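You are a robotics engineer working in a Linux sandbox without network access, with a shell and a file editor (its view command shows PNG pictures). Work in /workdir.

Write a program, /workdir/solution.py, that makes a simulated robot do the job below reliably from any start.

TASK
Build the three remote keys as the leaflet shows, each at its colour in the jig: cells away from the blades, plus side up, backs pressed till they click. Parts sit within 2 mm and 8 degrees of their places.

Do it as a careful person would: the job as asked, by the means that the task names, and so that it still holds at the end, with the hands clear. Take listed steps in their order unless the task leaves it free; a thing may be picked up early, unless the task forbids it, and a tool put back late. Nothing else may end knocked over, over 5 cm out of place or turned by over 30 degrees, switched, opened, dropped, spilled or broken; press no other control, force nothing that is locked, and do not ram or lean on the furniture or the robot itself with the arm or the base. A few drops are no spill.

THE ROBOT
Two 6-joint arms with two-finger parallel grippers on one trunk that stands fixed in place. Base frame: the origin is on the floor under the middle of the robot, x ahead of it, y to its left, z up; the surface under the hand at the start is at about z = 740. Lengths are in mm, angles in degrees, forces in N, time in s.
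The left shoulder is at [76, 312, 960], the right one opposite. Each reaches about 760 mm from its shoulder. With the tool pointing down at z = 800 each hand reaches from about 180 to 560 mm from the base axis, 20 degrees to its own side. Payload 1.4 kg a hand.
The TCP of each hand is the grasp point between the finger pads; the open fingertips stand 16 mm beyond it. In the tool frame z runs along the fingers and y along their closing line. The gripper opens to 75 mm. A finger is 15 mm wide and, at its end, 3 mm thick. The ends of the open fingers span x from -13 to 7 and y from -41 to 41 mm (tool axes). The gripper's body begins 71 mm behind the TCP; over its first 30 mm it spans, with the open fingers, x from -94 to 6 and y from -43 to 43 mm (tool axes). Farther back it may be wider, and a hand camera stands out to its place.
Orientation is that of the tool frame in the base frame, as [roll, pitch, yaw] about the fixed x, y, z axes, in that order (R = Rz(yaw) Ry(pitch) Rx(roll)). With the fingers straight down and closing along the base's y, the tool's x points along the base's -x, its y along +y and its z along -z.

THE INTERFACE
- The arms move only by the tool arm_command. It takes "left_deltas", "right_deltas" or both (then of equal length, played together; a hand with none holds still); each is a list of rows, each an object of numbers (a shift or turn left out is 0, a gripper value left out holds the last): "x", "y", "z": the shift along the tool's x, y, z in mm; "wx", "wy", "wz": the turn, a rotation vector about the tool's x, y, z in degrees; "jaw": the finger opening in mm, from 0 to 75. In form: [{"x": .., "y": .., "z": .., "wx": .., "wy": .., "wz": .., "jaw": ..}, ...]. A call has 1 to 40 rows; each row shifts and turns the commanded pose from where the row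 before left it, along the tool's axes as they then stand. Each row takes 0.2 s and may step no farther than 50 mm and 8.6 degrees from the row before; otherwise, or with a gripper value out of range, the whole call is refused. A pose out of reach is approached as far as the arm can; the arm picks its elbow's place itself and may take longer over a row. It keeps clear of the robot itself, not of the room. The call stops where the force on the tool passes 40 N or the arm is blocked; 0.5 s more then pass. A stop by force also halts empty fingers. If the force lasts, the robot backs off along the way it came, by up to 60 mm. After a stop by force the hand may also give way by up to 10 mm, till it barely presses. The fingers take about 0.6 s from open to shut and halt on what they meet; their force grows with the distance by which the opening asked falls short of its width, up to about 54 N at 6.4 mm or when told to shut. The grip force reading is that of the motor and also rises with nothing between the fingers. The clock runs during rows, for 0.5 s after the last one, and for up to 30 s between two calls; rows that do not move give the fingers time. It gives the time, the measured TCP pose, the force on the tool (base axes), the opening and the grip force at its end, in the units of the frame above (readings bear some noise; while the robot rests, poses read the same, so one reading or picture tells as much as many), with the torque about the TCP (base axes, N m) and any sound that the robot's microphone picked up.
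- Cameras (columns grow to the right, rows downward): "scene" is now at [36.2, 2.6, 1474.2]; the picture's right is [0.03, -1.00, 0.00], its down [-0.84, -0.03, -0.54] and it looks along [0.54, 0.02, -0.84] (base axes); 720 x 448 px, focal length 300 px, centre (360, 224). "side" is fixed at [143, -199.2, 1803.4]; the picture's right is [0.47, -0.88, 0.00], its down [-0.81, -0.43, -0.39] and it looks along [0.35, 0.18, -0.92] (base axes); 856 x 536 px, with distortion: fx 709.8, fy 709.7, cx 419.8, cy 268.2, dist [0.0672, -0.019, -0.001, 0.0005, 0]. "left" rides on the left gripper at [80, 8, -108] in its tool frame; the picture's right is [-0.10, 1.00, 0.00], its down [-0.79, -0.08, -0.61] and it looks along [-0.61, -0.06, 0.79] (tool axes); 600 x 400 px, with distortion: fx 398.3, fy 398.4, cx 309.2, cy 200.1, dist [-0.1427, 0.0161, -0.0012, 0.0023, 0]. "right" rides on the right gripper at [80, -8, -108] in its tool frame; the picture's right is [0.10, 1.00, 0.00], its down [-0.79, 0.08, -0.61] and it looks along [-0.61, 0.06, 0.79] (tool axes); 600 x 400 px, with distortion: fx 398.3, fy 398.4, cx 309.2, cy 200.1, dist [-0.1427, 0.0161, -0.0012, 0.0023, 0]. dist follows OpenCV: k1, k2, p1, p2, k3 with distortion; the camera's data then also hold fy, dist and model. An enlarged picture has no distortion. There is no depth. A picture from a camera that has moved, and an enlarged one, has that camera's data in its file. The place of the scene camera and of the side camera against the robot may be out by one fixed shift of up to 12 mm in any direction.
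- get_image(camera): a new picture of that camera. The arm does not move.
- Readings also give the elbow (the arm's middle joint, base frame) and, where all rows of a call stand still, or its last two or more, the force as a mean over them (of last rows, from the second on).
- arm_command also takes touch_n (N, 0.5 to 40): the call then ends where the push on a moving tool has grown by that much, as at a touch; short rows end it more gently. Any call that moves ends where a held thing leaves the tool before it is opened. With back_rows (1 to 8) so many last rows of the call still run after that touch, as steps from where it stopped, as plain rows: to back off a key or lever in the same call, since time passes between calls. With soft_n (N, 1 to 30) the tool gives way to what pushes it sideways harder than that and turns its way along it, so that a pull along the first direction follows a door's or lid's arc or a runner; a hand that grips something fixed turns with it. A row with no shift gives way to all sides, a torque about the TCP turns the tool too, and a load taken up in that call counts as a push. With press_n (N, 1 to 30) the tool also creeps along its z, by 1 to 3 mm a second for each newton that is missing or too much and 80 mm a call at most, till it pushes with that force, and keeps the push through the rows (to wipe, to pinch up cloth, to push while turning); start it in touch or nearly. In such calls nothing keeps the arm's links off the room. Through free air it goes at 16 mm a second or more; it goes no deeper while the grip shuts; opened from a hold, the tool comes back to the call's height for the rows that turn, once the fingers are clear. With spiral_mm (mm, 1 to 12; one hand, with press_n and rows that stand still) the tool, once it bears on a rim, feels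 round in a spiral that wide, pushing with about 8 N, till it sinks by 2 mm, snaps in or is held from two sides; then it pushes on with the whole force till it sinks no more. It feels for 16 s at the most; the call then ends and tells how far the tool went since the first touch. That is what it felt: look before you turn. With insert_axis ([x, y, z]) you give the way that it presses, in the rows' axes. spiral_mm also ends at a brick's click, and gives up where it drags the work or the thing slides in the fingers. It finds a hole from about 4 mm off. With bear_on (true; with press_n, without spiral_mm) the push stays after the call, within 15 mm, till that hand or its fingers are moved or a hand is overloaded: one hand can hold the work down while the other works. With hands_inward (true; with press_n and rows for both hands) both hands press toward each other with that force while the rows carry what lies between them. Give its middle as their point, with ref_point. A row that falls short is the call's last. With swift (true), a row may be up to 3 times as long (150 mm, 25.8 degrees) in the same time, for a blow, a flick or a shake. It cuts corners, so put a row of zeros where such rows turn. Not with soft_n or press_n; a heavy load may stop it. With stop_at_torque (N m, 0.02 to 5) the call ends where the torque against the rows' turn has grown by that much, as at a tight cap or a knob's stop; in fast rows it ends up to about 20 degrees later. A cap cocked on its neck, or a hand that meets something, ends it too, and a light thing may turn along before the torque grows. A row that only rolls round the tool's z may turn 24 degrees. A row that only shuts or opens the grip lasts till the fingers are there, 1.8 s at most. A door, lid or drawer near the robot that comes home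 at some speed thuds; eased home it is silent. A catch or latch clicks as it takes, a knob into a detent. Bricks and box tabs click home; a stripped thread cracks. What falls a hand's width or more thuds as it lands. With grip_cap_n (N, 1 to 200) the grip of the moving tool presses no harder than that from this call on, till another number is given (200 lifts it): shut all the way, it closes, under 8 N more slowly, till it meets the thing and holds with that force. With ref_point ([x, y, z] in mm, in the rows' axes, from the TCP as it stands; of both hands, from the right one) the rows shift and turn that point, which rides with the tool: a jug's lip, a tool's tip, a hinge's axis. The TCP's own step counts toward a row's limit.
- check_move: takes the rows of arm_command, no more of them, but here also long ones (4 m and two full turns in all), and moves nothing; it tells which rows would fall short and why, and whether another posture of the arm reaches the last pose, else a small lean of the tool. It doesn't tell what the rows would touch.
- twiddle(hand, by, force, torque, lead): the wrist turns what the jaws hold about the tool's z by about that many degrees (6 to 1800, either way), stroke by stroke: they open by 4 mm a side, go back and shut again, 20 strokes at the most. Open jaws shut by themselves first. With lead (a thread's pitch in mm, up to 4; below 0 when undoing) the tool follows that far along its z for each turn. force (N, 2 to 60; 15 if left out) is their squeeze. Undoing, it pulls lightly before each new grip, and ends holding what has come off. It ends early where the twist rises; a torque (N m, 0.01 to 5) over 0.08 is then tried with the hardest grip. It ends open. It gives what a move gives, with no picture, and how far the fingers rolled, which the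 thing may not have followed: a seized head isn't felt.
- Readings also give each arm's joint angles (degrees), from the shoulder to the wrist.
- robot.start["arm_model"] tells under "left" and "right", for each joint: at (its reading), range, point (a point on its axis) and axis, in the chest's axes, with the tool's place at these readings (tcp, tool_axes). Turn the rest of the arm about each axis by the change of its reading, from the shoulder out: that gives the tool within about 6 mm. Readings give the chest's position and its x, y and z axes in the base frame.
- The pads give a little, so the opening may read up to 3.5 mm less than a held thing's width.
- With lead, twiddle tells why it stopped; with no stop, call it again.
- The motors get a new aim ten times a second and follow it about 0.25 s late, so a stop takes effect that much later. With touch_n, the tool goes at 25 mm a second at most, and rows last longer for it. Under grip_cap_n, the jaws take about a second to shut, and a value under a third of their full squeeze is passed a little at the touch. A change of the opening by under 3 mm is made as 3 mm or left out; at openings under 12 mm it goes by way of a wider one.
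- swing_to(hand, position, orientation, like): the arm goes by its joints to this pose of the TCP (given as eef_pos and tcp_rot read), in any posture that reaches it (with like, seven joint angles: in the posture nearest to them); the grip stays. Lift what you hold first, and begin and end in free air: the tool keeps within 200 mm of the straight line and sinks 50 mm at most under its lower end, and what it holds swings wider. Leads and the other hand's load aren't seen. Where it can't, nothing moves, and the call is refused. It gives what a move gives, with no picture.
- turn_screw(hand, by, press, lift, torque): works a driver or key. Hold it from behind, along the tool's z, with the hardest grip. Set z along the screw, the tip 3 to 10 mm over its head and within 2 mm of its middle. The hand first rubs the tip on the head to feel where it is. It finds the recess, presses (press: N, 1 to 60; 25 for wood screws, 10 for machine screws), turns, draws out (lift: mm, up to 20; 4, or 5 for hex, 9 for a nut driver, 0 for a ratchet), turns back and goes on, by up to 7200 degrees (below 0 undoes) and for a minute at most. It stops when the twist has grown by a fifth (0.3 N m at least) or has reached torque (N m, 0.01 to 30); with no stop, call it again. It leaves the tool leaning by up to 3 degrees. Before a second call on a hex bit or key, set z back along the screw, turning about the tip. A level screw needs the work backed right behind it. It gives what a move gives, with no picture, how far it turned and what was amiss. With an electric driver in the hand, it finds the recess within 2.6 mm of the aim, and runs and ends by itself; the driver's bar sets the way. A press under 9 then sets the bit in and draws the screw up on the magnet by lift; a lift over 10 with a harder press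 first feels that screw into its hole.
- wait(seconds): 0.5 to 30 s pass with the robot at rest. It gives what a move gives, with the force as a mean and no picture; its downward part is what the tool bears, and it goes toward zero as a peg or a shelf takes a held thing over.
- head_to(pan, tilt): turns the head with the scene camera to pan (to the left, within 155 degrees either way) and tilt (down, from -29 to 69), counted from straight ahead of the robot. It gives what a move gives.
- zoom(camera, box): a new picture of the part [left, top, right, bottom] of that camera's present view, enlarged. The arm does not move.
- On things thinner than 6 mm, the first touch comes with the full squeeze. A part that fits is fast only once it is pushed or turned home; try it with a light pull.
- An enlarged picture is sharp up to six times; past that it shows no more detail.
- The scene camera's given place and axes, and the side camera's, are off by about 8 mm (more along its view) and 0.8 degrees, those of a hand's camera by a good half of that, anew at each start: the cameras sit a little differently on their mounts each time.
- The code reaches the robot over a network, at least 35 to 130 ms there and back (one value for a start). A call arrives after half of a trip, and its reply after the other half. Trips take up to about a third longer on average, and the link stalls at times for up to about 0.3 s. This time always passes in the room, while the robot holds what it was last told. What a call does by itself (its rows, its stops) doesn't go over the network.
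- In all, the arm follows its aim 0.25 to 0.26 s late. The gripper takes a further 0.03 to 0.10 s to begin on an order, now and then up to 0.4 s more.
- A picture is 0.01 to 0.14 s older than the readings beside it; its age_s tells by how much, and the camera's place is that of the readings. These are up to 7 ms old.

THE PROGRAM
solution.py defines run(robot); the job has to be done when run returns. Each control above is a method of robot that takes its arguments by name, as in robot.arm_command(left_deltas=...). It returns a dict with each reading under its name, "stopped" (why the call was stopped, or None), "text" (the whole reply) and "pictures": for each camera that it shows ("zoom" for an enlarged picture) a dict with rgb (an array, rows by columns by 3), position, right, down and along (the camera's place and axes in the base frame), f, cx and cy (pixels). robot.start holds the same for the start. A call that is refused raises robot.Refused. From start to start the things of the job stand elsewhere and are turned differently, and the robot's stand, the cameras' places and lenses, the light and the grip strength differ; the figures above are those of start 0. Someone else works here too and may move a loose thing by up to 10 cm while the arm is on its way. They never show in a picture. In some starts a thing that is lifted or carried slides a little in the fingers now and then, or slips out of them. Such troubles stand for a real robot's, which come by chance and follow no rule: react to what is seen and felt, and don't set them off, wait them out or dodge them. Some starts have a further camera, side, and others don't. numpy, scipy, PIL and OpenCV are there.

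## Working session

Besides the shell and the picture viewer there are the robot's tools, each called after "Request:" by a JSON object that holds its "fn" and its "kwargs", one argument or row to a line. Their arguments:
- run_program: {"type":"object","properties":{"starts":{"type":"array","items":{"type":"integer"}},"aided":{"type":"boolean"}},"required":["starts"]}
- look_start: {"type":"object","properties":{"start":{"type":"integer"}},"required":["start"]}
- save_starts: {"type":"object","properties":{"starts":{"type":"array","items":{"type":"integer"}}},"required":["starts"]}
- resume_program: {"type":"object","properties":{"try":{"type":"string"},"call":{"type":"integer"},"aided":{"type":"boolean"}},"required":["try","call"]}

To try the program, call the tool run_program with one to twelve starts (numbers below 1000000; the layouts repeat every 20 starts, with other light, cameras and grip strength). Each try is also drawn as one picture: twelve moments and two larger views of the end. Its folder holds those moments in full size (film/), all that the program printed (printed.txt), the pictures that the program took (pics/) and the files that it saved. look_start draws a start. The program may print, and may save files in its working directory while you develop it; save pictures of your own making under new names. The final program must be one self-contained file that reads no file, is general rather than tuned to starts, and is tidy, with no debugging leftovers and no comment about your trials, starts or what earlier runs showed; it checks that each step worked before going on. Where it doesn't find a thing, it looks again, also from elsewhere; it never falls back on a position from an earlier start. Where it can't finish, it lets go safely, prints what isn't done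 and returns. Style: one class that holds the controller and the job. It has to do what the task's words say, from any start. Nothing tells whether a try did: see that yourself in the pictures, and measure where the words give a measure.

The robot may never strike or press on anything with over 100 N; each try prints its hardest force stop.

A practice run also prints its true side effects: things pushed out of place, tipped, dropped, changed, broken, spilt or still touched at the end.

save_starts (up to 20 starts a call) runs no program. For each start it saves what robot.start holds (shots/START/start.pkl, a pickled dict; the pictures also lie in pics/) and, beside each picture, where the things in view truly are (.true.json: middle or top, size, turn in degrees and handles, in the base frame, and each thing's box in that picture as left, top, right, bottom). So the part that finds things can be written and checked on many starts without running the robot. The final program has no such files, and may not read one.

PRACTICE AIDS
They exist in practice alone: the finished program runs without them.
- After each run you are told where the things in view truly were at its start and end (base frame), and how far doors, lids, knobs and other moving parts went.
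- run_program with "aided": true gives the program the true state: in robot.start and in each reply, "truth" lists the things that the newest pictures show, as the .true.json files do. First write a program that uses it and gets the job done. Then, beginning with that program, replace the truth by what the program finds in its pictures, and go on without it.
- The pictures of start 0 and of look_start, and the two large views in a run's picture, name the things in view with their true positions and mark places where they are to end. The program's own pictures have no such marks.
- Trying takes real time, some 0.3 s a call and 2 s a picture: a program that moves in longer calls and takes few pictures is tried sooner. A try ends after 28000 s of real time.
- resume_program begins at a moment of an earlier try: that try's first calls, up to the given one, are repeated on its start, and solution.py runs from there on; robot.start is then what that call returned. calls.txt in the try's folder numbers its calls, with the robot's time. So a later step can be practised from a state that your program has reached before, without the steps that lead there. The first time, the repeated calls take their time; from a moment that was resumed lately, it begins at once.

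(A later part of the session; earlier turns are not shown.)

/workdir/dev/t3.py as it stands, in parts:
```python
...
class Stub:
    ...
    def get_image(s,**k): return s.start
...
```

Request:
{"fn": "run_program", "kwargs": {
  "starts": [260,261,262,263,264,265,266,267,268,269,270,271]
}}

```text
start 260: the program ran to its end; ended at 756 s after 700 calls; force stops 0; side effects: none; picture: runs/076_start260/film.png
truly, at the start (base frame, mm): key shell middle [457.0, 188.0, 759.0], turned -88.0 degrees; circuit board middle [475.0, -233.0, 759.0], turned -85.0 degrees; coin cell middle [533.0, 247.0, 748.0], turned -74.0 degrees; key shell middle [445.0, 126.0, 759.0], turned -88.0 degrees; circuit board middle [480.0, -303.0, 759.0], turned -87.0 degrees; coin cell middle [546.0, 201.0, 757.0], turned -85.0 degrees; key shell middle [439.0, 254.0, 759.0], turned -91.0 degrees; circuit board middle [487.0, -361.0, 759.0], turned -85.0 degrees; coin cell middle [547.0, 138.0, 757.0], turned -67.0 degrees; key back middle [643.0, -376.0, 748.0], turned 18.0 degrees; key back middle [625.0, -183.0, 748.0], turned -75.0 degrees; key back middle [571.0, -288.0, 754.0], turned -85.0 degrees
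truly, at the end (base frame, mm): key shell middle [490.0, 26.0, 756.0], turned -85.0 degrees; circuit board middle [484.0, -127.0, 759.0], turned -84.0 degrees; coin cell middle [456.0, 22.0, 760.0], turned -115.0 degrees; key shell middle [498.0, -50.0, 756.0], turned -85.0 degrees; circuit board middle [478.0, -52.0, 759.0], turned -84.0 degrees; coin cell middle [469.0, -128.0, 760.0], turned -118.0 degrees; key shell middle [505.0, -124.0, 756.0], turned -85.0 degrees; circuit board middle [471.0, 24.0, 759.0], turned -85.0 degrees; coin cell middle [463.0, -53.0, 760.0], turned -89.0 degrees; key back middle [471.0, 24.0, 763.0], turned 96.0 degrees; key back middle [478.0, -52.0, 763.0], turned -85.0 degrees; key back middle [485.0, -126.0, 763.0], turned -85.0 degrees
fit_part: a back is not where it was

start 261: the program ran to its end; ended at 653 s after 659 calls; force stops 0; side effects: none; picture: runs/076_start261/film.png
truly, at the start (base frame, mm): key shell middle [489.0, 237.0, 759.0], turned -87.0 degrees; circuit board middle [478.0, -195.0, 759.0], turned -90.0 degrees; coin cell middle [572.0, 281.0, 748.0], turned -83.0 degrees; key shell middle [493.0, 167.0, 759.0], turned -90.0 degrees; circuit board middle [478.0, -259.0, 759.0], turned -90.0 degrees; coin cell middle [575.0, 240.0, 748.0], turned -93.0 degrees; key shell middle [489.0, 297.0, 759.0], turned -89.0 degrees; circuit board middle [481.0, -319.0, 759.0], turned -92.0 degrees; coin cell middle [591.0, 178.0, 753.0], turned -85.0 degrees; key back middle [568.0, -407.0, 744.0], turned -6.0 degrees; key back middle [568.0, -195.0, 754.0], turned -90.0 degrees; key back middle [668.0, -314.0, 744.0], turned -23.0 degrees
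truly, at the end (base frame, mm): key shell middle [517.0, 61.0, 756.0], turned -90.0 degrees; circuit board middle [498.0, 61.0, 759.0], turned -89.0 degrees; coin cell middle [483.0, 61.0, 762.0], turned -94.0 degrees; key shell middle [517.0, -14.0, 756.0], turned -90.0 degrees; circuit board middle [498.0, -89.0, 759.0], turned -89.0 degrees; coin cell middle [484.0, -14.0, 760.0], turned -120.0 degrees; key shell middle [517.0, -89.0, 756.0], turned -90.0 degrees; circuit board middle [498.0, -13.0, 759.0], turned -90.0 degrees; coin cell middle [483.0, -90.0, 760.0], turned 169.0 degrees; key back middle [497.0, 61.0, 763.0], turned 90.0 degrees; key back middle [497.0, -14.0, 763.0], turned -90.0 degrees; key back middle [497.0, -89.0, 763.0], turned 90.0 degrees

start 262: the program ran to its end; ended at 651 s after 605 calls; force stops 0; side effects: none; picture: runs/076_start262/film.png
truly, at the start (base frame, mm): key shell middle [479.0, 232.0, 759.0], turned -88.0 degrees; circuit board middle [461.0, -199.0, 759.0], turned -90.0 degrees; coin cell middle [575.0, 270.0, 748.0], turned -92.0 degrees; key shell middle [480.0, 160.0, 759.0], turned -86.0 degrees; circuit board middle [460.0, -263.0, 759.0], turned -90.0 degrees; coin cell middle [573.0, 227.0, 757.0], turned -90.0 degrees; key shell middle [478.0, 298.0, 759.0], turned -91.0 degrees; circuit board middle [471.0, -321.0, 759.0], turned -86.0 degrees; coin cell middle [570.0, 172.0, 754.0], turned -91.0 degrees; key back middle [575.0, -387.0, 747.0], turned -165.0 degrees; key back middle [551.0, -199.0, 754.0], turned -90.0 degrees; key back middle [550.0, -263.0, 754.0], turned -90.0 degrees
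truly, at the end (base frame, mm): key shell middle [501.0, 57.0, 756.0], turned -90.0 degrees; circuit board middle [481.0, 56.0, 759.0], turned -90.0 degrees; coin cell middle [466.0, 55.0, 760.0], turned -92.0 degrees; key shell middle [501.0, -18.0, 756.0], turned -90.0 degrees; circuit board middle [481.0, -94.0, 759.0], turned -90.0 degrees; coin cell middle [466.0, -18.0, 760.0], turned -125.0 degrees; key shell middle [500.0, -93.0, 756.0], turned -90.0 degrees; circuit board middle [481.0, -18.0, 759.0], turned -90.0 degrees; coin cell middle [466.0, -94.0, 760.0], turned -162.0 degrees; key back middle [481.0, 57.0, 763.0], turned -90.0 degrees; key back middle [481.0, -18.0, 763.0], turned -89.0 degrees; key back middle [480.0, -93.0, 763.0], turned -90.0 degrees

start 263: the program ran to its end; ended at 742 s after 710 calls; force stops 0; side effects: none; picture: runs/076_start263/film.png
truly, at the start (base frame, mm): key shell middle [441.0, 305.0, 759.0], turned -84.0 degrees; circuit board middle [472.0, -120.0, 759.0], turned -84.0 degrees; coin cell middle [531.0, 365.0, 752.0], turned -84.0 degrees; key shell middle [448.0, 241.0, 759.0], turned -84.0 degrees; circuit board middle [479.0, -184.0, 759.0], turned -84.0 degrees; coin cell middle [536.0, 316.0, 757.0], turned -84.0 degrees; key shell middle [447.0, 365.0, 759.0], turned -88.0 degrees; circuit board middle [486.0, -247.0, 759.0], turned -84.0 degrees; coin cell middle [536.0, 270.0, 748.0], turned -101.0 degrees; key back middle [607.0, -364.0, 744.0], turned 24.0 degrees; key back middle [662.0, -119.0, 744.0], turned -160.0 degrees; key back middle [645.0, -234.0, 748.0], turned 99.0 degrees
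truly, at the end (base frame, mm): key shell middle [484.0, 139.0, 756.0], turned -84.0 degrees; circuit board middle [463.0, 137.0, 759.0], turned -84.0 degrees; coin cell middle [465.0, -16.0, 760.0], turned 40.0 degrees; key shell middle [492.0, 65.0, 756.0], turned -84.0 degrees; circuit board middle [473.0, 62.0, 759.0], turned -83.0 degrees; coin cell middle [448.0, 136.0, 760.0], turned 162.0 degrees; key shell middle [500.0, -11.0, 756.0], turned -84.0 degrees; circuit board middle [480.0, -14.0, 759.0], turned -84.0 degrees; coin cell middle [458.0, 60.0, 760.0], turned -145.0 degrees; key back middle [464.0, 137.0, 763.0], turned 96.0 degrees; key back middle [472.0, 63.0, 763.0], turned -84.0 degrees; key back middle [480.0, -13.0, 763.0], turned 97.0 degrees
fit_part: a cell is not where it was

start 264: the program ran to its end; ended at 744 s after 730 calls; force stops 0; side effects: none; picture: runs/076_start264/film.png
truly, at the start (base frame, mm): key shell middle [458.0, 299.0, 759.0], turned -84.0 degrees; circuit board middle [486.0, -126.0, 759.0], turned -84.0 degrees; coin cell middle [549.0, 364.0, 754.0], turned -89.0 degrees; key shell middle [470.0, 233.0, 759.0], turned -75.0 degrees; circuit board middle [489.0, -188.0, 759.0], turned -82.0 degrees; coin cell middle [551.0, 306.0, 757.0], turned -79.0 degrees; key shell middle [456.0, 370.0, 759.0], turned -85.0 degrees; circuit board middle [499.0, -253.0, 759.0], turned -84.0 degrees; coin cell middle [560.0, 245.0, 757.0], turned -84.0 degrees; key back middle [704.0, -185.0, 744.0], turned 49.0 degrees; key back middle [623.0, -65.0, 748.0], turned -64.0 degrees; key back middle [582.0, -180.0, 754.0], turned -84.0 degrees
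truly, at the end (base frame, mm): key shell middle [499.0, 133.0, 756.0], turned -84.0 degrees; circuit board middle [479.0, 132.0, 759.0], turned -84.0 degrees; coin cell middle [481.0, -20.0, 760.0], turned -89.0 degrees; key shell middle [507.0, 59.0, 756.0], turned -84.0 degrees; circuit board middle [488.0, 57.0, 759.0], turned -85.0 degrees; coin cell middle [464.0, 130.0, 760.0], turned 0.0 degrees; key shell middle [515.0, -17.0, 756.0], turned -84.0 degrees; circuit board middle [496.0, -18.0, 759.0], turned -84.0 degrees; coin cell middle [473.0, 55.0, 760.0], turned -110.0 degrees; key back middle [480.0, 131.0, 763.0], turned 96.0 degrees; key back middle [487.0, 57.0, 763.0], turned -84.0 degrees; key back middle [495.0, -19.0, 763.0], turned -84.0 degrees
fit_part: a cell is not where it was

start 265: the program ran to its end; ended at 698 s after 678 calls; force stops 0; side effects: none; picture: runs/076_start265/film.png
truly, at the start (base frame, mm): key shell middle [489.0, 202.0, 759.0], turned -93.0 degrees; circuit board middle [455.0, -222.0, 759.0], turned -93.0 degrees; coin cell middle [585.0, 252.0, 754.0], turned -104.0 degrees; key shell middle [484.0, 132.0, 759.0], turned -97.0 degrees; circuit board middle [449.0, -281.0, 759.0], turned -93.0 degrees; coin cell middle [578.0, 183.0, 748.0], turned -98.0 degrees; key shell middle [490.0, 259.0, 759.0], turned -94.0 degrees; circuit board middle [458.0, -346.0, 759.0], turned -95.0 degrees; coin cell middle [573.0, 131.0, 754.0], turned -83.0 degrees; key back middle [539.0, -354.0, 754.0], turned -93.0 degrees; key back middle [583.0, -137.0, 751.0], turned 64.0 degrees; key back middle [542.0, -290.0, 754.0], turned -93.0 degrees
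truly, at the end (base frame, mm): key shell middle [506.0, 31.0, 756.0], turned -93.0 degrees; circuit board middle [486.0, 33.0, 759.0], turned -92.0 degrees; coin cell middle [467.0, -42.0, 760.0], turned 13.0 degrees; key shell middle [502.0, -44.0, 756.0], turned -93.0 degrees; circuit board middle [480.0, -119.0, 759.0], turned -92.0 degrees; coin cell middle [471.0, 33.0, 760.0], turned -107.0 degrees; key shell middle [499.0, -119.0, 756.0], turned -93.0 degrees; circuit board middle [482.0, -43.0, 759.0], turned -92.0 degrees; coin cell middle [465.0, -118.0, 760.0], turned 73.0 degrees; key back middle [486.0, 32.0, 763.0], turned -92.0 degrees; key back middle [482.0, -43.0, 763.0], turned 88.0 degrees; key back middle [480.0, -118.0, 763.0], turned -93.0 degrees
fit_part: a shell is not where it was
fit_part: the arm has fallen short

start 266: the program ran to its end; ended at 712 s after 662 calls; force stops 0; side effects: none; picture: runs/076_start266/film.png
truly, at the start (base frame, mm): key shell middle [443.0, 243.0, 759.0], turned -90.0 degrees; circuit board middle [473.0, -191.0, 759.0], turned -91.0 degrees; coin cell middle [544.0, 304.0, 757.0], turned -80.0 degrees; key shell middle [465.0, 175.0, 759.0], turned -82.0 degrees; circuit board middle [465.0, -248.0, 759.0], turned -98.0 degrees; coin cell middle [550.0, 238.0, 755.0], turned -96.0 degrees; key shell middle [448.0, 310.0, 759.0], turned -92.0 degrees; circuit board middle [463.0, -313.0, 759.0], turned -87.0 degrees; coin cell middle [550.0, 181.0, 757.0], turned -87.0 degrees; key back middle [692.0, -272.0, 744.0], turned 65.0 degrees; key back middle [544.0, -120.0, 753.0], turned 119.0 degrees; key back middle [549.0, -245.0, 754.0], turned -87.0 degrees
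truly, at the end (base frame, mm): key shell middle [484.0, 73.0, 756.0], turned -87.0 degrees; circuit board middle [464.0, 72.0, 759.0], turned -86.0 degrees; coin cell middle [449.0, 71.0, 760.0], turned 166.0 degrees; key shell middle [487.0, -3.0, 756.0], turned -87.0 degrees; circuit board middle [470.0, -79.0, 759.0], turned -87.0 degrees; coin cell middle [455.0, -80.0, 760.0], turned -95.0 degrees; key shell middle [491.0, -78.0, 756.0], turned -87.0 degrees; circuit board middle [468.0, -4.0, 759.0], turned -87.0 degrees; coin cell middle [452.0, -4.0, 760.0], turned -105.0 degrees; key back middle [464.0, 72.0, 763.0], turned -87.0 degrees; key back middle [467.0, -4.0, 763.0], turned 93.0 degrees; key back middle [471.0, -79.0, 763.0], turned -87.0 degrees
fit_part: the arm has fallen short
fit_part: a back is not where it was

start 267: the program ran to its end; ended at 697 s after 686 calls; force stops 0; side effects: none; picture: runs/076_start267/film.png
truly, at the start (base frame, mm): key shell middle [462.0, 122.0, 759.0], turned -93.0 degrees; circuit board middle [428.0, -303.0, 759.0], turned -93.0 degrees; coin cell middle [551.0, 170.0, 748.0], turned -94.0 degrees; key shell middle [453.0, 60.0, 759.0], turned -95.0 degrees; circuit board middle [437.0, -370.0, 759.0], turned -93.0 degrees; coin cell middle [547.0, 96.0, 748.0], turned -90.0 degrees; key shell middle [472.0, 185.0, 759.0], turned -93.0 degrees; circuit board middle [421.0, -431.0, 759.0], turned -93.0 degrees; coin cell middle [545.0, 56.0, 748.0], turned -97.0 degrees; key back middle [549.0, -521.0, 744.0], turned -163.0 degrees; key back middle [581.0, -323.0, 748.0], turned 23.0 degrees; key back middle [577.0, -430.0, 748.0], turned -34.0 degrees; leaflet middle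 [768.0, -225.0, 873.0], turned -93.0 degrees
truly, at the end (base frame, mm): key shell middle [483.0, -51.0, 756.0], turned -93.0 degrees; circuit board middle [460.0, -125.0, 759.0], turned -93.0 degrees; coin cell middle [448.0, -47.0, 760.0], turned -133.0 degrees; key shell middle [479.0, -125.0, 756.0], turned -93.0 degrees; circuit board middle [454.0, -199.0, 759.0], turned -93.0 degrees; coin cell middle [438.0, -198.0, 760.0], turned -120.0 degrees; key shell middle [474.0, -200.0, 756.0], turned -93.0 degrees; circuit board middle [463.0, -49.0, 759.0], turned -93.0 degrees; coin cell middle [444.0, -124.0, 760.0], turned -115.0 degrees; key back middle [463.0, -49.0, 763.0], turned -93.0 degrees; key back middle [459.0, -124.0, 763.0], turned 87.0 degrees; key back middle [454.0, -199.0, 763.0], turned 87.0 degrees
fit_part: a shell is not where it was

start 268: the program ran to its end; ended at 684 s after 607 calls; force stops 0; side effects: none; picture: runs/076_start268/film.png
truly, at the start (base frame, mm): key shell middle [503.0, 278.0, 759.0], turned -100.0 degrees; circuit board middle [450.0, -140.0, 759.0], turned -95.0 degrees; coin cell middle [606.0, 337.0, 757.0], turned -98.0 degrees; key shell middle [499.0, 218.0, 759.0], turned -95.0 degrees; circuit board middle [461.0, -205.0, 759.0], turned -96.0 degrees; coin cell middle [587.0, 275.0, 752.0], turned -92.0 degrees; key shell middle [511.0, 346.0, 759.0], turned -95.0 degrees; circuit board middle [437.0, -268.0, 759.0], turned -95.0 degrees; coin cell middle [595.0, 210.0, 757.0], turned -91.0 degrees; key back middle [420.0, -362.0, 744.0], turned -156.0 degrees; key back middle [539.0, -149.0, 754.0], turned -95.0 degrees; key back middle [651.0, -192.0, 744.0],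 turned 180.0 degrees
truly, at the end (base frame, mm): key shell middle [513.0, 111.0, 756.0], turned -95.0 degrees; circuit board middle [493.0, 113.0, 759.0], turned -94.0 degrees; coin cell middle [472.0, 38.0, 760.0], turned -139.0 degrees; key shell middle [506.0, 35.0, 756.0], turned -95.0 degrees; circuit board middle [487.0, 37.0, 759.0], turned -95.0 degrees; coin cell middle [464.0, -36.0, 760.0], turned 122.0 degrees; key shell middle [499.0, -39.0, 756.0], turned -96.0 degrees; circuit board middle [479.0, -37.0, 759.0], turned -95.0 degrees; coin cell middle [478.0, 114.0, 760.0], turned 5.0 degrees; key back middle [493.0, 113.0, 763.0], turned -95.0 degrees; key back middle [486.0, 37.0, 763.0], turned -95.0 degrees; key back middle [479.0, -37.0, 763.0], turned -95.0 degrees

start 269: the program ran to its end; ended at 790 s after 753 calls; force stops 0; side effects: none; picture: runs/076_start269/film.png
truly, at the start (base frame, mm): key shell middle [494.0, 129.0, 759.0], turned -91.0 degrees; circuit board middle [437.0, -301.0, 759.0], turned -93.0 degrees; coin cell middle [583.0, 181.0, 752.0], turned -107.0 degrees; key shell middle [504.0, 66.0, 759.0], turned -97.0 degrees; circuit board middle [434.0, -360.0, 759.0], turned -95.0 degrees; coin cell middle [576.0, 135.0, 748.0], turned -96.0 degrees; key shell middle [502.0, 190.0, 759.0], turned -95.0 degrees; circuit board middle [428.0, -423.0, 759.0], turned -95.0 degrees; coin cell middle [586.0, 71.0, 748.0], turned -96.0 degrees; key back middle [485.0, -513.0, 744.0], turned 42.0 degrees; key back middle [530.0, -305.0, 754.0], turned -95.0 degrees; key back middle [710.0, -426.0, 744.0], turned 38.0 degrees
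truly, at the end (base frame, mm): key shell middle [504.0, -46.0, 756.0], turned -95.0 degrees; circuit board middle [478.0, -118.0, 759.0], turned -95.0 degrees; coin cell middle [455.0, -191.0, 760.0], turned 65.0 degrees; key shell middle [497.0, -120.0, 756.0], turned -95.0 degrees; circuit board middle [469.0, -193.0, 759.0], turned -96.0 degrees; coin cell middle [469.0, -42.0, 760.0], turned -116.0 degrees; key shell middle [490.0, -195.0, 756.0], turned -95.0 degrees; circuit board middle [484.0, -43.0, 759.0], turned -96.0 degrees; coin cell middle [463.0, -117.0, 760.0], turned -86.0 degrees; key back middle [484.0, -44.0, 763.0], turned 85.0 degrees; key back middle [477.0, -118.0, 763.0], turned -96.0 degrees; key back middle [470.0, -193.0, 763.0], turned 85.0 degrees
fit_part: a back is not where it was

start 270: the program ran to its end; ended at 805 s after 812 calls; force stops 0; side effects: none; picture: runs/076_start270/film.png
truly, at the start (base frame, mm): key shell middle [541.0, 91.0, 759.0], turned -90.0 degrees; circuit board middle [495.0, -332.0, 759.0], turned -94.0 degrees; coin cell middle [639.0, 149.0, 757.0], turned -94.0 degrees; key shell middle [523.0, 33.0, 759.0], turned -96.0 degrees; circuit board middle [491.0, -396.0, 759.0], turned -94.0 degrees; coin cell middle [634.0, 103.0, 748.0], turned -85.0 degrees; key shell middle [549.0, 155.0, 759.0], turned -88.0 degrees; circuit board middle [493.0, -455.0, 759.0], turned -90.0 degrees; coin cell middle [633.0, 42.0, 748.0], turned -99.0 degrees; key back middle [708.0, -447.0, 744.0], turned 17.0 degrees; key back middle [600.0, -216.0, 756.0], turned 7.0 degrees; key back middle [581.0, -402.0, 754.0], turned -94.0 degrees
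truly, at the end (base frame, mm): key shell middle [551.0, -80.0, 756.0], turned -94.0 degrees; circuit board middle [521.0, -228.0, 759.0], turned -94.0 degrees; coin cell middle [518.0, -77.0, 760.0], turned -115.0 degrees; key shell middle [547.0, -155.0, 756.0], turned -94.0 degrees; circuit board middle [527.0, -154.0, 759.0], turned -94.0 degrees; coin cell middle [512.0, -154.0, 760.0], turned -68.0 degrees; key shell middle [541.0, -230.0, 756.0], turned -94.0 degrees; circuit board middle [532.0, -78.0, 759.0], turned -94.0 degrees; coin cell middle [506.0, -227.0, 760.0], turned -121.0 degrees; key back middle [531.0, -79.0, 763.0], turned 86.0 degrees; key back middle [527.0, -154.0, 763.0], turned 86.0 degrees; key back middle [522.0, -228.0, 763.0], turned -94.0 degrees

start 271: the program ran to its end; ended at 674 s after 644 calls; force stops 0; side effects: none; picture: runs/076_start271/film.png
truly, at the start (base frame, mm): key shell middle [457.0, 239.0, 759.0], turned -88.0 degrees; circuit board middle [455.0, -187.0, 759.0], turned -88.0 degrees; coin cell middle [551.0, 306.0, 757.0], turned -88.0 degrees; key shell middle [446.0, 182.0, 759.0], turned -88.0 degrees; circuit board middle [456.0, -247.0, 759.0], turned -95.0 degrees; coin cell middle [555.0, 220.0, 748.0], turned -88.0 degrees; key shell middle [460.0, 299.0, 759.0], turned -94.0 degrees; circuit board middle [472.0, -309.0, 759.0], turned -86.0 degrees; coin cell middle [555.0, 178.0, 757.0], turned -88.0 degrees; key back middle [573.0, -439.0, 744.0], turned 139.0 degrees; key back middle [601.0, -161.0, 747.0], turned 53.0 degrees; key back middle [707.0, -283.0, 744.0], turned -126.0 degrees
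truly, at the end (base frame, mm): key shell middle [487.0, 70.0, 756.0], turned -88.0 degrees; circuit board middle [466.0, 68.0, 759.0], turned -88.0 degrees; coin cell middle [451.0, 67.0, 760.0], turned -171.0 degrees; key shell middle [489.0, -6.0, 756.0], turned -88.0 degrees; circuit board middle [471.0, -81.0, 759.0], turned -88.0 degrees; coin cell middle [454.0, -6.0, 760.0], turned -119.0 degrees; key shell middle [491.0, -81.0, 756.0], turned -88.0 degrees; circuit board middle [469.0, -6.0, 759.0], turned -87.0 degrees; coin cell middle [455.0, -82.0, 760.0], turned -123.0 degrees; key back middle [467.0, 69.0, 763.0], turned 92.0 degrees; key back middle [469.0, -6.0, 763.0], turned 92.0 degrees; key back middle [471.0, -81.0, 763.0], turned -88.0 degrees
```

```bash
cd /workdir && cp solution.py dev/final_v3.py && ls runs/076_start261 && cat runs/076_start261/printed.txt; ls runs/076_start261/pics | wc -l; ls runs/076_start261/pics | tail -150 | grep png | tr '\n' ' '; cat dev/ps.py; cat dev/ck.py; python3 dev/sv.py 076
```

```text
calls.txt
film
film.png
pics
printed.txt
solution.py
432
435_left.png 437_left.png 445_left.png 449_left.png 451_left.png 453_left.png 465_right.png 467_right.png 468_zoom.png 470_right.png 472_right.png 479_right.png 482_right.png 485_right.png 487_right.png 495_right.png 499_right.png 500_zoom.png 503_right.png 513_right.png 514_zoom.png 516_scene.png 517_zoom.png 518_zoom.png 519_zoom.png 520_zoom.png 521_zoom.png 522_zoom.png 523_zoom.png 524_zoom.png 526_right.png 528_right.png 533_right.png 540_right.png 543_right.png 545_right.png 548_right.png 555_right.png 559_right.png 562_right.png 576_right.png 581_right.png 583_right.png 585_right.png 587_right.png 591_right.png 594_right.png 596_right.png 598_right.png 603_right.png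 607_right.png 619_right.png 623_right.png 625_right.png 627_right.png 634_right.png 641_right.png 655_right.png 660_right.png 663_right.png 665_right.png 667_right.png 676_right.png 680_right.png 693_right.png 697_right.png 699_scene.png 700_zoom.png 701_zoom.png 702_zoom.png 703_zoom.png 704_zoom.png 705_zoom.png 706_zoom.png 707_zoom.png import sys,cv2,glob,numpy as np
r=glob.glob('/workdir/runs/'+sys.argv[1]+'*')[0];T=[]
for n in sys.argv[2:]:
    f=glob.glob(f'{r}/pics/{int(n):03d}_*.png')[0];im=cv2.resize(cv2.imread(f),(600,400))
    im=(255*(im/255.)**0.7).astype(np.uint8)
    cv2.putText(im,f.split('/')[-1],(3,14),0,0.5,(0,255,255),1);T.append(im)
while len(T)%3:T.append(0*T[0])
cv2.imwrite('/workdir/view/a.png',np.vstack([np.hstack(T[i:i+3]) for i in range(0,len(T),3)]))
# ck.py RUN... : end state by the truth of the last head view
import sys,glob,pickle,numpy as np
for r in [x for a in sys.argv[1:] for x in sorted(glob.glob(f'/workdir/runs/{a}_*'))]:
    D=pickle.load(open(r+'/dbg.pkl','rb'));T=D['heads'][max(D['heads'])]['truth'];o=[]
    S=[t for t in T if t['name']=='key shell']
    for t in T:
        z={'key shell':756,'circuit board':759,'coin cell':760,'key back':763}.get(t['name'])
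        if z:
            s=min(S,key=lambda s:np.linalg.norm(np.subtract(s['centre'],t['centre'])));dy=(t['yaw']-s['yaw']+90)%180-90
            if t['centre'][2]!=z or t['tilt']>0 or (abs(dy)>1 and 'cell' not in t['name']): o.append((t['name'],t['centre'],t['tilt'],dy))
    if o: print(r[14:],o)
```

View /workdir/view/a.png

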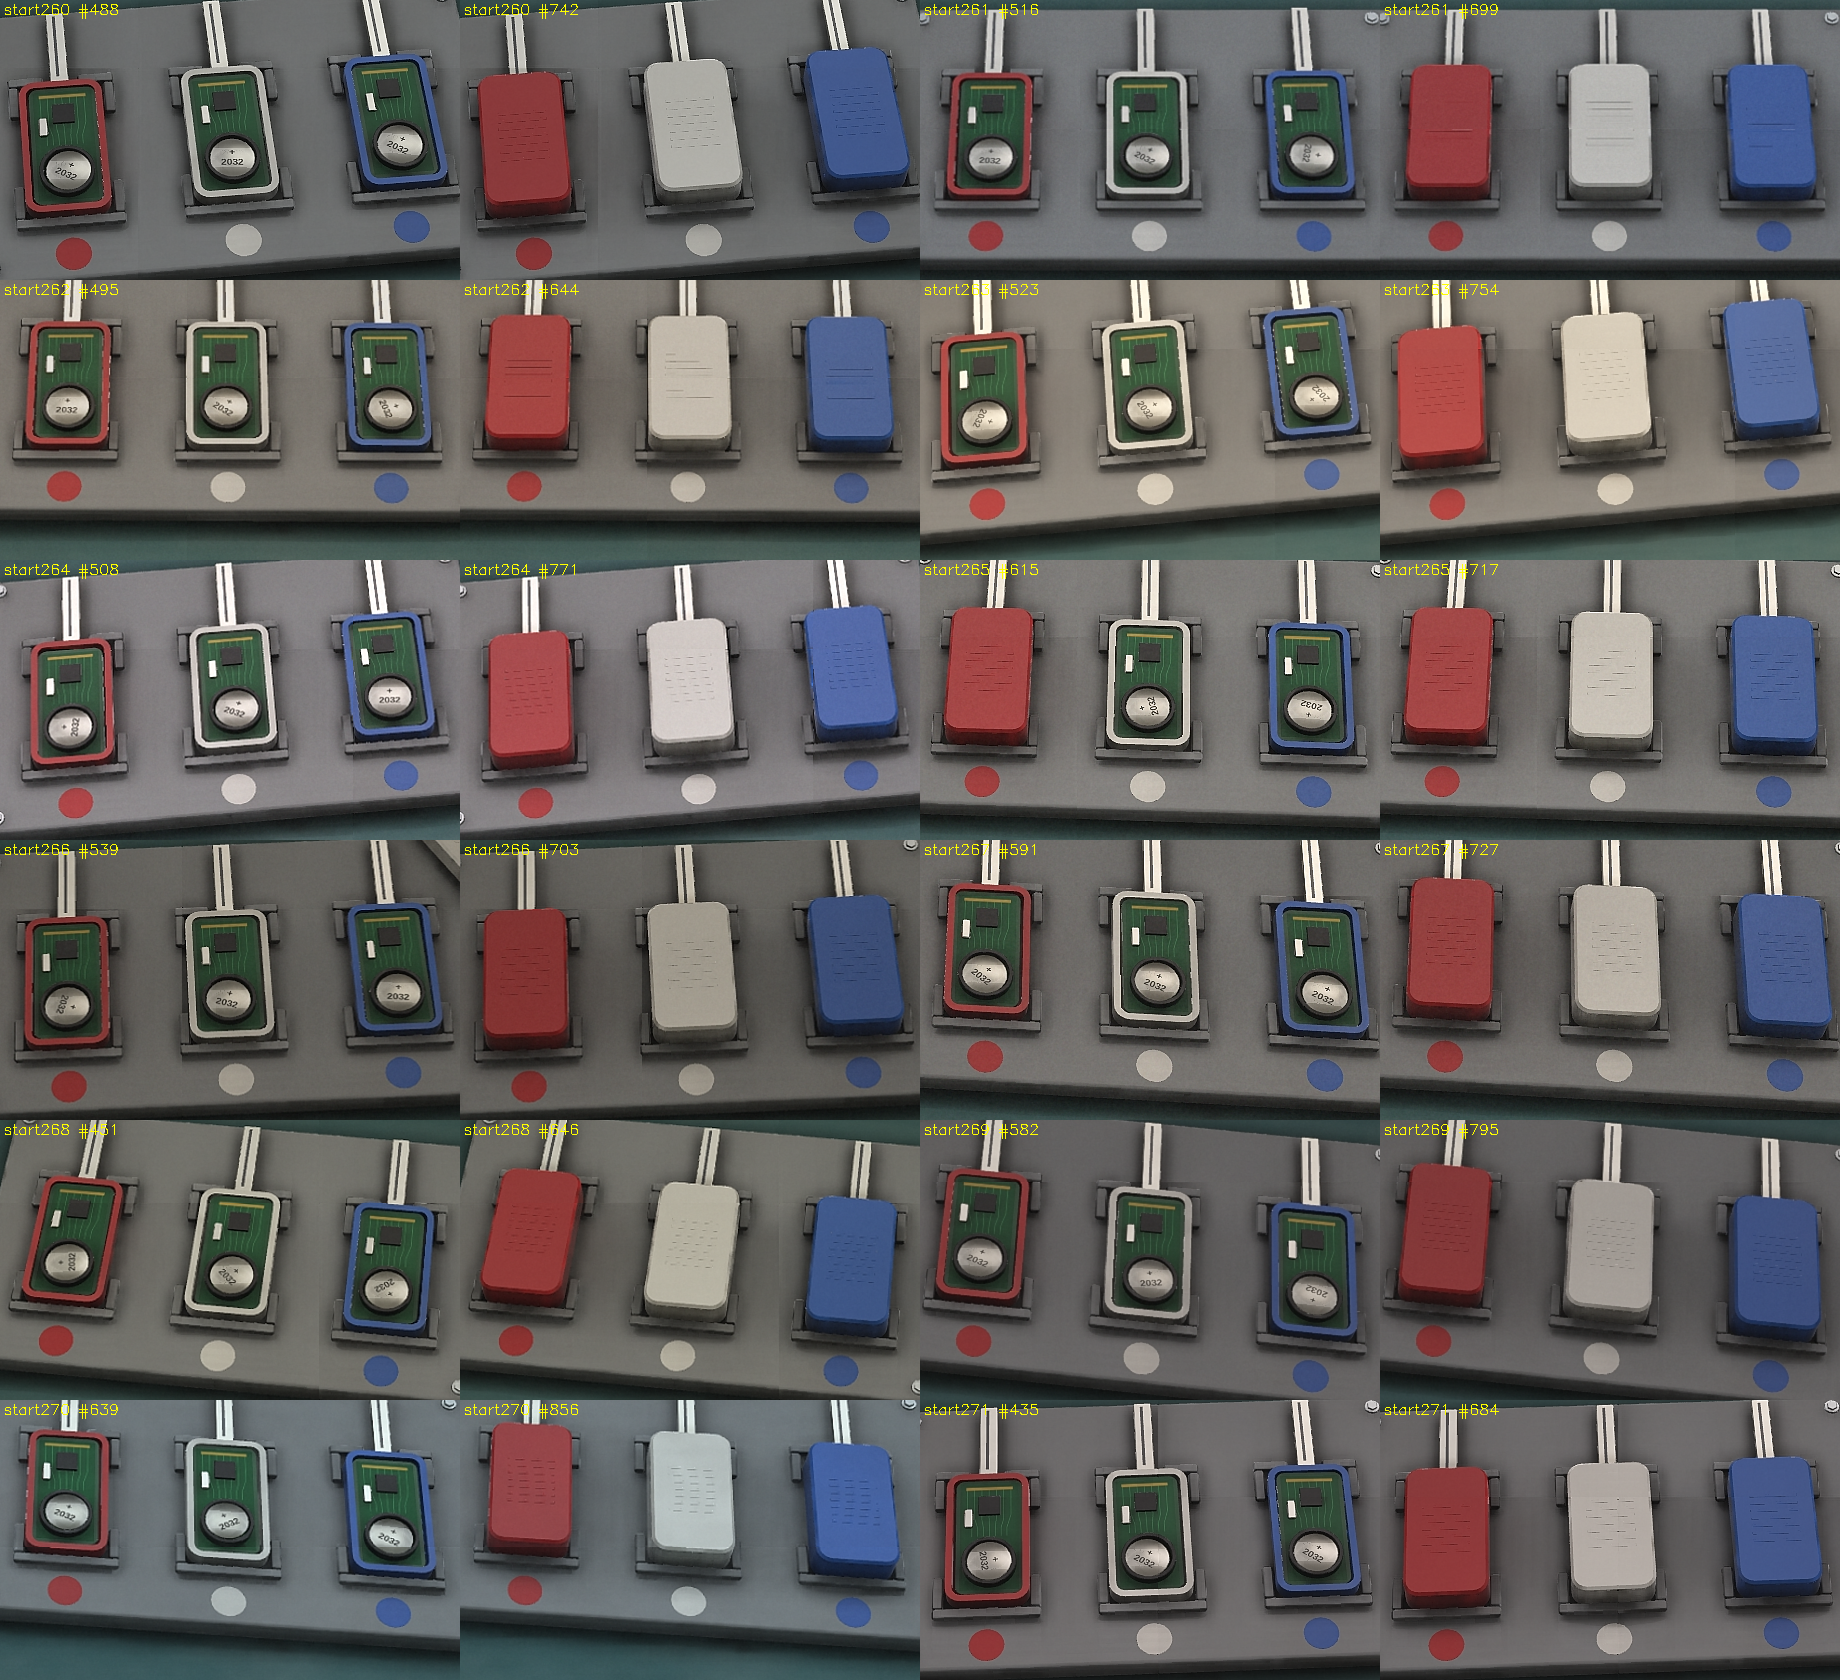

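```bash
cd /workdir && sed -n 480,560p runs/076_start261/calls.txt | cut -c1-200; python3 dev/ps.py 076_start261 540 543 545 548 555 559 562 576 581; cat dev/mk.py; ls dev
```

```text
480 483.3 s zoom
481 483.3 s zoom
482 488.0 s arm_command
483 488.1 s get_image
484 489.5 s arm_command
485 489.6 s get_image
486 490.6 s arm_command
487 491.4 s arm_command
488 492.1 s arm_command
489 492.9 s arm_command
490 492.9 s get_image
491 494.2 s arm_command
492 494.9 s arm_command
493 495.7 s arm_command
494 496.4 s arm_command
495 497.4 s arm_command
496 498.2 s arm_command
497 498.2 s get_image
498 499.9 s arm_command
499 502.4 s arm_command
500 502.5 s get_image
501 508.0 s arm_command
502 508.0 s get_image
503 509.5 s arm_command
504 509.6 s get_image
505 510.8 s arm_command
506 511.5 s arm_command
507 512.3 s arm_command
508 513.0 s arm_command
509 513.8 s arm_command
510 514.6 s arm_command
511 514.6 s get_image
512 515.6 s arm_command
513 516.4 s arm_command
514 517.2 s arm_command
515 517.2 s get_image
516 518.2 s arm_command
517 519.0 s arm_command
518 519.0 s get_image
519 520.5 s arm_command
520 521.7 s arm_command
521 522.9 s arm_command
522 524.0 s arm_command
523 525.2 s arm_command
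524 526.3 s arm_command
525 527.7 s arm_command
526 529.1 s arm_command
527 530.2 s arm_command
528 531.4 s arm_command
529 532.5 s arm_command
530 533.7 s arm_command
531 535.1 s arm_command
532 535.1 s get_image
533 536.7 s arm_command
534 538.6 s arm_command
535 540.9 s arm_command
536 541.0 s get_image
537 543.5 s arm_command
538 543.6 s get_image
539 544.8 s arm_command
540 544.9 s get_image
541 545.9 s arm_command
542 546.0 s get_image
543 547.2 s arm_command
544 548.0 s arm_command
545 548.8 s arm_command
546 548.8 s get_image
547 550.2 s arm_command
548 552.4 s arm_command
549 552.5 s get_image
550 555.1 s arm_command
551 555.2 s get_image
552 556.6 s arm_command
553 556.6 s get_image
554 557.9 s arm_command
555 558.8 s arm_command
556 559.6 s arm_command
557 560.3 s arm_command
558 560.4 s get_image
559 561.4 s arm_command
560 562.1 s arm_command
# usage: mk.py MAIN [RUN CALL]  -> builds solution.py with the debugging harness (and a saved state)
import sys,glob,pickle,base64,zlib
s=''.join(open(f).read() for f in sorted(glob.glob('/workdir/src/[a-y]_*.py')))+open('/workdir/dev/dbg.py').read()+open(f'/workdir/dev/{sys.argv[1]}.py').read()
if len(sys.argv)>2:
    d=pickle.load(open(glob.glob(f'/workdir/runs/{sys.argv[2]}*/dbg.pkl')[0],'rb'))
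    n=int(sys.argv[3]);d=d['states'][n] if n in d['states'] else {**d['heads'],**d['looks']}[n]['state']
    s+=f'\nN0={sys.argv[-1]}\nimport base64,zlib\nSTATE=zlib.decompress(base64.b64decode({base64.b64encode(zlib.compress(d))!r}))\n'
compile(s,'s','exec');open('/workdir/solution.py','w').write(s)
_a.py
_b.py
_e.py
bak
base.py
bl.py
bt.py
bv.py
calib1.pkl
calib1.py
calib2.py
calib_core.py
ck.py
cl.py
dbg.py
dr.py
e.py
e1.py
e2.py
e3.py
e4.py
e5.py
e6.py
e7.py
e8.py
e9.py
ed.py
final.py
final_v1.py
final_v2.py
final_v3.py
gd.py
gd2.py
hf.py
hp.py
hv.py
kin.py
kin0.py
ks.py
lg
lib.py
m1.py
m2.py
m3.py
m4.py
m5.py
m6.py
m7.py
mk.py
mp.py
mv.py
ov.py
ov2.py
ph.py
ph2.py
pr.py
pr2.py
ps.py
q1.py
q2.py
q3.py
rl.py
se.py
sheet.py
sm
sv.py
sw.py
t.py
t1.py
t2.py
t3.py
t4.py
t5.py
tr.py
util.py
x.py
x1.py
zz.py
```

View /workdir/view/a.png

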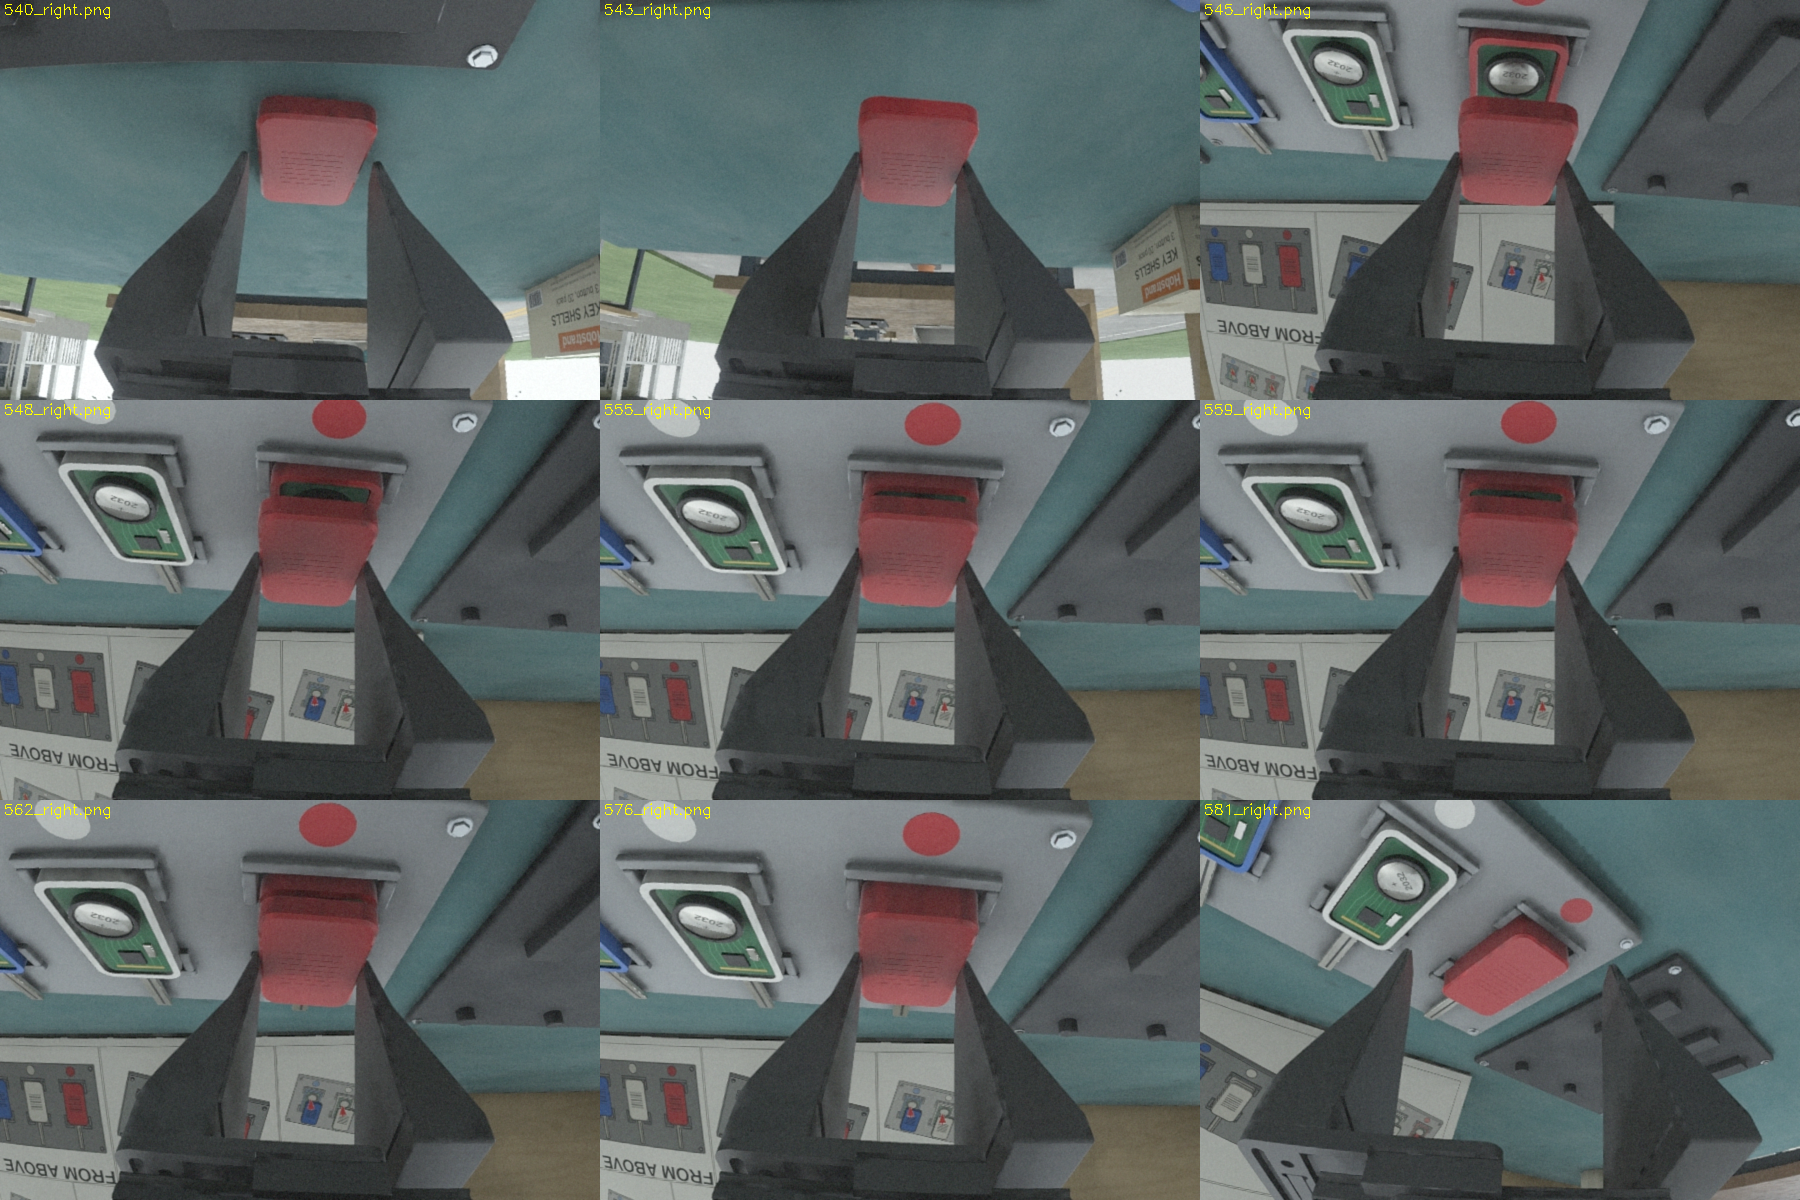

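```bash
cd /workdir && cmp solution.py dev/final_v3.py; cat > solution.py <<'E'
def run(robot):
    r = robot.get_image(camera="right")
    for t in r["truth"]:
        c = t.get("centre")
        if c and c[1] > 40 and c[1] < 80 and c[0] < 540:
            print({k: v for k, v in t.items() if k not in ("box", "handles")})
    print(robot.start.get("heard"), robot.start.get("right_ft_force"))
E
```

```text
(no output)
```

Request:
{"fn": "resume_program", "kwargs": {
  "try": "076_start261",
  "call": 518,
  "aided": true
}}

```text
start 261: the program ran to its end; ended at 519 s after 1 calls; force stops 0; side effects: fob back red is still touched; picture: runs/077_start261/film.png
truly, at the start (base frame, mm): key shell middle [489.0, 237.0, 759.0], turned -87.0 degrees; circuit board middle [478.0, -195.0, 759.0], turned -90.0 degrees; coin cell middle [572.0, 281.0, 748.0], turned -83.0 degrees; key shell middle [493.0, 167.0, 759.0], turned -90.0 degrees; circuit board middle [478.0, -259.0, 759.0], turned -90.0 degrees; coin cell middle [575.0, 240.0, 748.0], turned -93.0 degrees; key shell middle [489.0, 297.0, 759.0], turned -89.0 degrees; circuit board middle [481.0, -319.0, 759.0], turned -92.0 degrees; coin cell middle [591.0, 178.0, 753.0], turned -85.0 degrees; key back middle [568.0, -407.0, 744.0], turned -6.0 degrees; key back middle [568.0, -195.0, 754.0], turned -90.0 degrees; key back middle [668.0, -314.0, 744.0], turned -23.0 degrees
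truly, at the end (base frame, mm): key shell middle [518.0, 62.0, 756.0], turned -90.0 degrees; circuit board middle [499.0, 61.0, 759.0], turned -89.0 degrees; coin cell middle [484.0, 61.0, 762.0], turned -94.0 degrees; key shell middle [518.0, -13.0, 756.0], turned -90.0 degrees; circuit board middle [499.0, -89.0, 759.0], turned -89.0 degrees; coin cell middle [484.0, -13.0, 760.0], turned -120.0 degrees; key shell middle [518.0, -89.0, 756.0], turned -90.0 degrees; circuit board middle [498.0, -12.0, 759.0], turned -90.0 degrees; coin cell middle [484.0, -89.0, 760.0], turned 169.0 degrees; key back middle [499.0, 62.0, 766.0], turned 90.0 degrees; key back middle [568.0, -195.0, 754.0], turned -90.0 degrees; key back middle [668.0, -314.0, 744.0], turned -23.0 degrees; leaflet middle [772.0, -36.0, 873.0], turned -80.0 degrees
{'name': 'key shell', 'centre': [518.0, 62.0, 756.0], 'size': [38.0, 108.0, 8.0], 'yaw': -90.0, 'tilt': 0, 'foot_top_z': [752.0, 760.0]}
{'name': 'circuit board', 'centre': [499.0, 61.0, 759.0], 'size': [31.0, 61.0, 7.0], 'yaw': -89.0, 'tilt': 0, 'foot_top_z': [755.0, 762.0]}
{'name': 'coin cell', 'centre': [484.0, 61.0, 762.0], 'size': [20.0, 20.0, 3.0], 'yaw': -94.0, 'tilt': 4, 'foot_top_z': [759.0, 764.0]}
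{'name': 'key back', 'centre': [499.0, 62.0, 766.0], 'size': [38.0, 68.0, 9.0], 'yaw': 90.0, 'tilt': 2, 'foot_top_z': [760.0, 771.0]}
None [-5.0, -4.2, 1.7]
```

Request:
{"fn": "resume_program", "kwargs": {
  "try": "076_start261",
  "call": 525,
  "aided": true
}}

```text
start 261: the program ran to its end; ended at 528 s after 1 calls; force stops 0; side effects: fob back red is still touched; picture: runs/078_start261/film.png
truly, at the start (base frame, mm): key shell middle [489.0, 237.0, 759.0], turned -87.0 degrees; circuit board middle [478.0, -195.0, 759.0], turned -90.0 degrees; coin cell middle [572.0, 281.0, 748.0], turned -83.0 degrees; key shell middle [493.0, 167.0, 759.0], turned -90.0 degrees; circuit board middle [478.0, -259.0, 759.0], turned -90.0 degrees; coin cell middle [575.0, 240.0, 748.0], turned -93.0 degrees; key shell middle [489.0, 297.0, 759.0], turned -89.0 degrees; circuit board middle [481.0, -319.0, 759.0], turned -92.0 degrees; coin cell middle [591.0, 178.0, 753.0], turned -85.0 degrees; key back middle [568.0, -407.0, 744.0], turned -6.0 degrees; key back middle [568.0, -195.0, 754.0], turned -90.0 degrees; key back middle [668.0, -314.0, 744.0], turned -23.0 degrees
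truly, at the end (base frame, mm): key shell middle [517.0, 61.0, 756.0], turned -90.0 degrees; key shell middle [518.0, -13.0, 756.0], turned -90.0 degrees; circuit board middle [499.0, -89.0, 759.0], turned -89.0 degrees; coin cell middle [484.0, -13.0, 760.0], turned -120.0 degrees; key shell middle [518.0, -89.0, 756.0], turned -90.0 degrees; circuit board middle [498.0, -12.0, 759.0], turned -90.0 degrees; coin cell middle [484.0, -89.0, 760.0], turned 169.0 degrees; key back middle [497.0, 60.0, 764.0], turned 90.0 degrees; key back middle [568.0, -195.0, 754.0], turned -90.0 degrees; key back middle [668.0, -314.0, 744.0], turned -23.0 degrees; leaflet middle [772.0, -36.0, 873.0], turned -80.0 degrees
{'name': 'key shell', 'centre': [517.0, 61.0, 756.0], 'size': [38.0, 108.0, 8.0], 'yaw': -90.0, 'tilt': 0, 'foot_top_z': [752.0, 760.0]}
{'name': 'key back', 'centre': [497.0, 60.0, 764.0], 'size': [38.0, 68.0, 9.0], 'yaw': 90.0, 'tilt': 1, 'foot_top_z': [759.0, 769.0]}
None [-4.8, -6.0, 5.5]
```

Request:
{"fn": "resume_program", "kwargs": {
  "try": "076_start261",
  "call": 532,
  "aided": true
}}

```text
start 261: the program ran to its end; ended at 535 s after 1 calls; force stops 0; side effects: fob back red is still touched; picture: runs/079_start261/film.png
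truly, at the start (base frame, mm): key shell middle [489.0, 237.0, 759.0], turned -87.0 degrees; circuit board middle [478.0, -195.0, 759.0], turned -90.0 degrees; coin cell middle [572.0, 281.0, 748.0], turned -83.0 degrees; key shell middle [493.0, 167.0, 759.0], turned -90.0 degrees; circuit board middle [478.0, -259.0, 759.0], turned -90.0 degrees; coin cell middle [575.0, 240.0, 748.0], turned -93.0 degrees; key shell middle [489.0, 297.0, 759.0], turned -89.0 degrees; circuit board middle [481.0, -319.0, 759.0], turned -92.0 degrees; coin cell middle [591.0, 178.0, 753.0], turned -85.0 degrees; key back middle [568.0, -407.0, 744.0], turned -6.0 degrees; key back middle [568.0, -195.0, 754.0], turned -90.0 degrees; key back middle [668.0, -314.0, 744.0], turned -23.0 degrees
truly, at the end (base frame, mm): key shell middle [517.0, 61.0, 756.0], turned -90.0 degrees; key shell middle [518.0, -13.0, 756.0], turned -90.0 degrees; circuit board middle [499.0, -89.0, 759.0], turned -89.0 degrees; coin cell middle [484.0, -13.0, 760.0], turned -120.0 degrees; key shell middle [518.0, -89.0, 756.0], turned -90.0 degrees; circuit board middle [498.0, -12.0, 759.0], turned -90.0 degrees; coin cell middle [484.0, -89.0, 760.0], turned 169.0 degrees; key back middle [497.0, 61.0, 763.0], turned 90.0 degrees; key back middle [568.0, -195.0, 754.0], turned -90.0 degrees; key back middle [668.0, -314.0, 744.0], turned -23.0 degrees; leaflet middle [772.0, -36.0, 873.0], turned -80.0 degrees
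{'name': 'key shell', 'centre': [517.0, 61.0, 756.0], 'size': [38.0, 108.0, 8.0], 'yaw': -90.0, 'tilt': 0, 'foot_top_z': [752.0, 760.0]}
{'name': 'key back', 'centre': [497.0, 61.0, 763.0], 'size': [38.0, 68.0, 9.0], 'yaw': 90.0, 'tilt': 0, 'foot_top_z': [758.0, 768.0]}
None [3.6, 3.2, 2.0]
```

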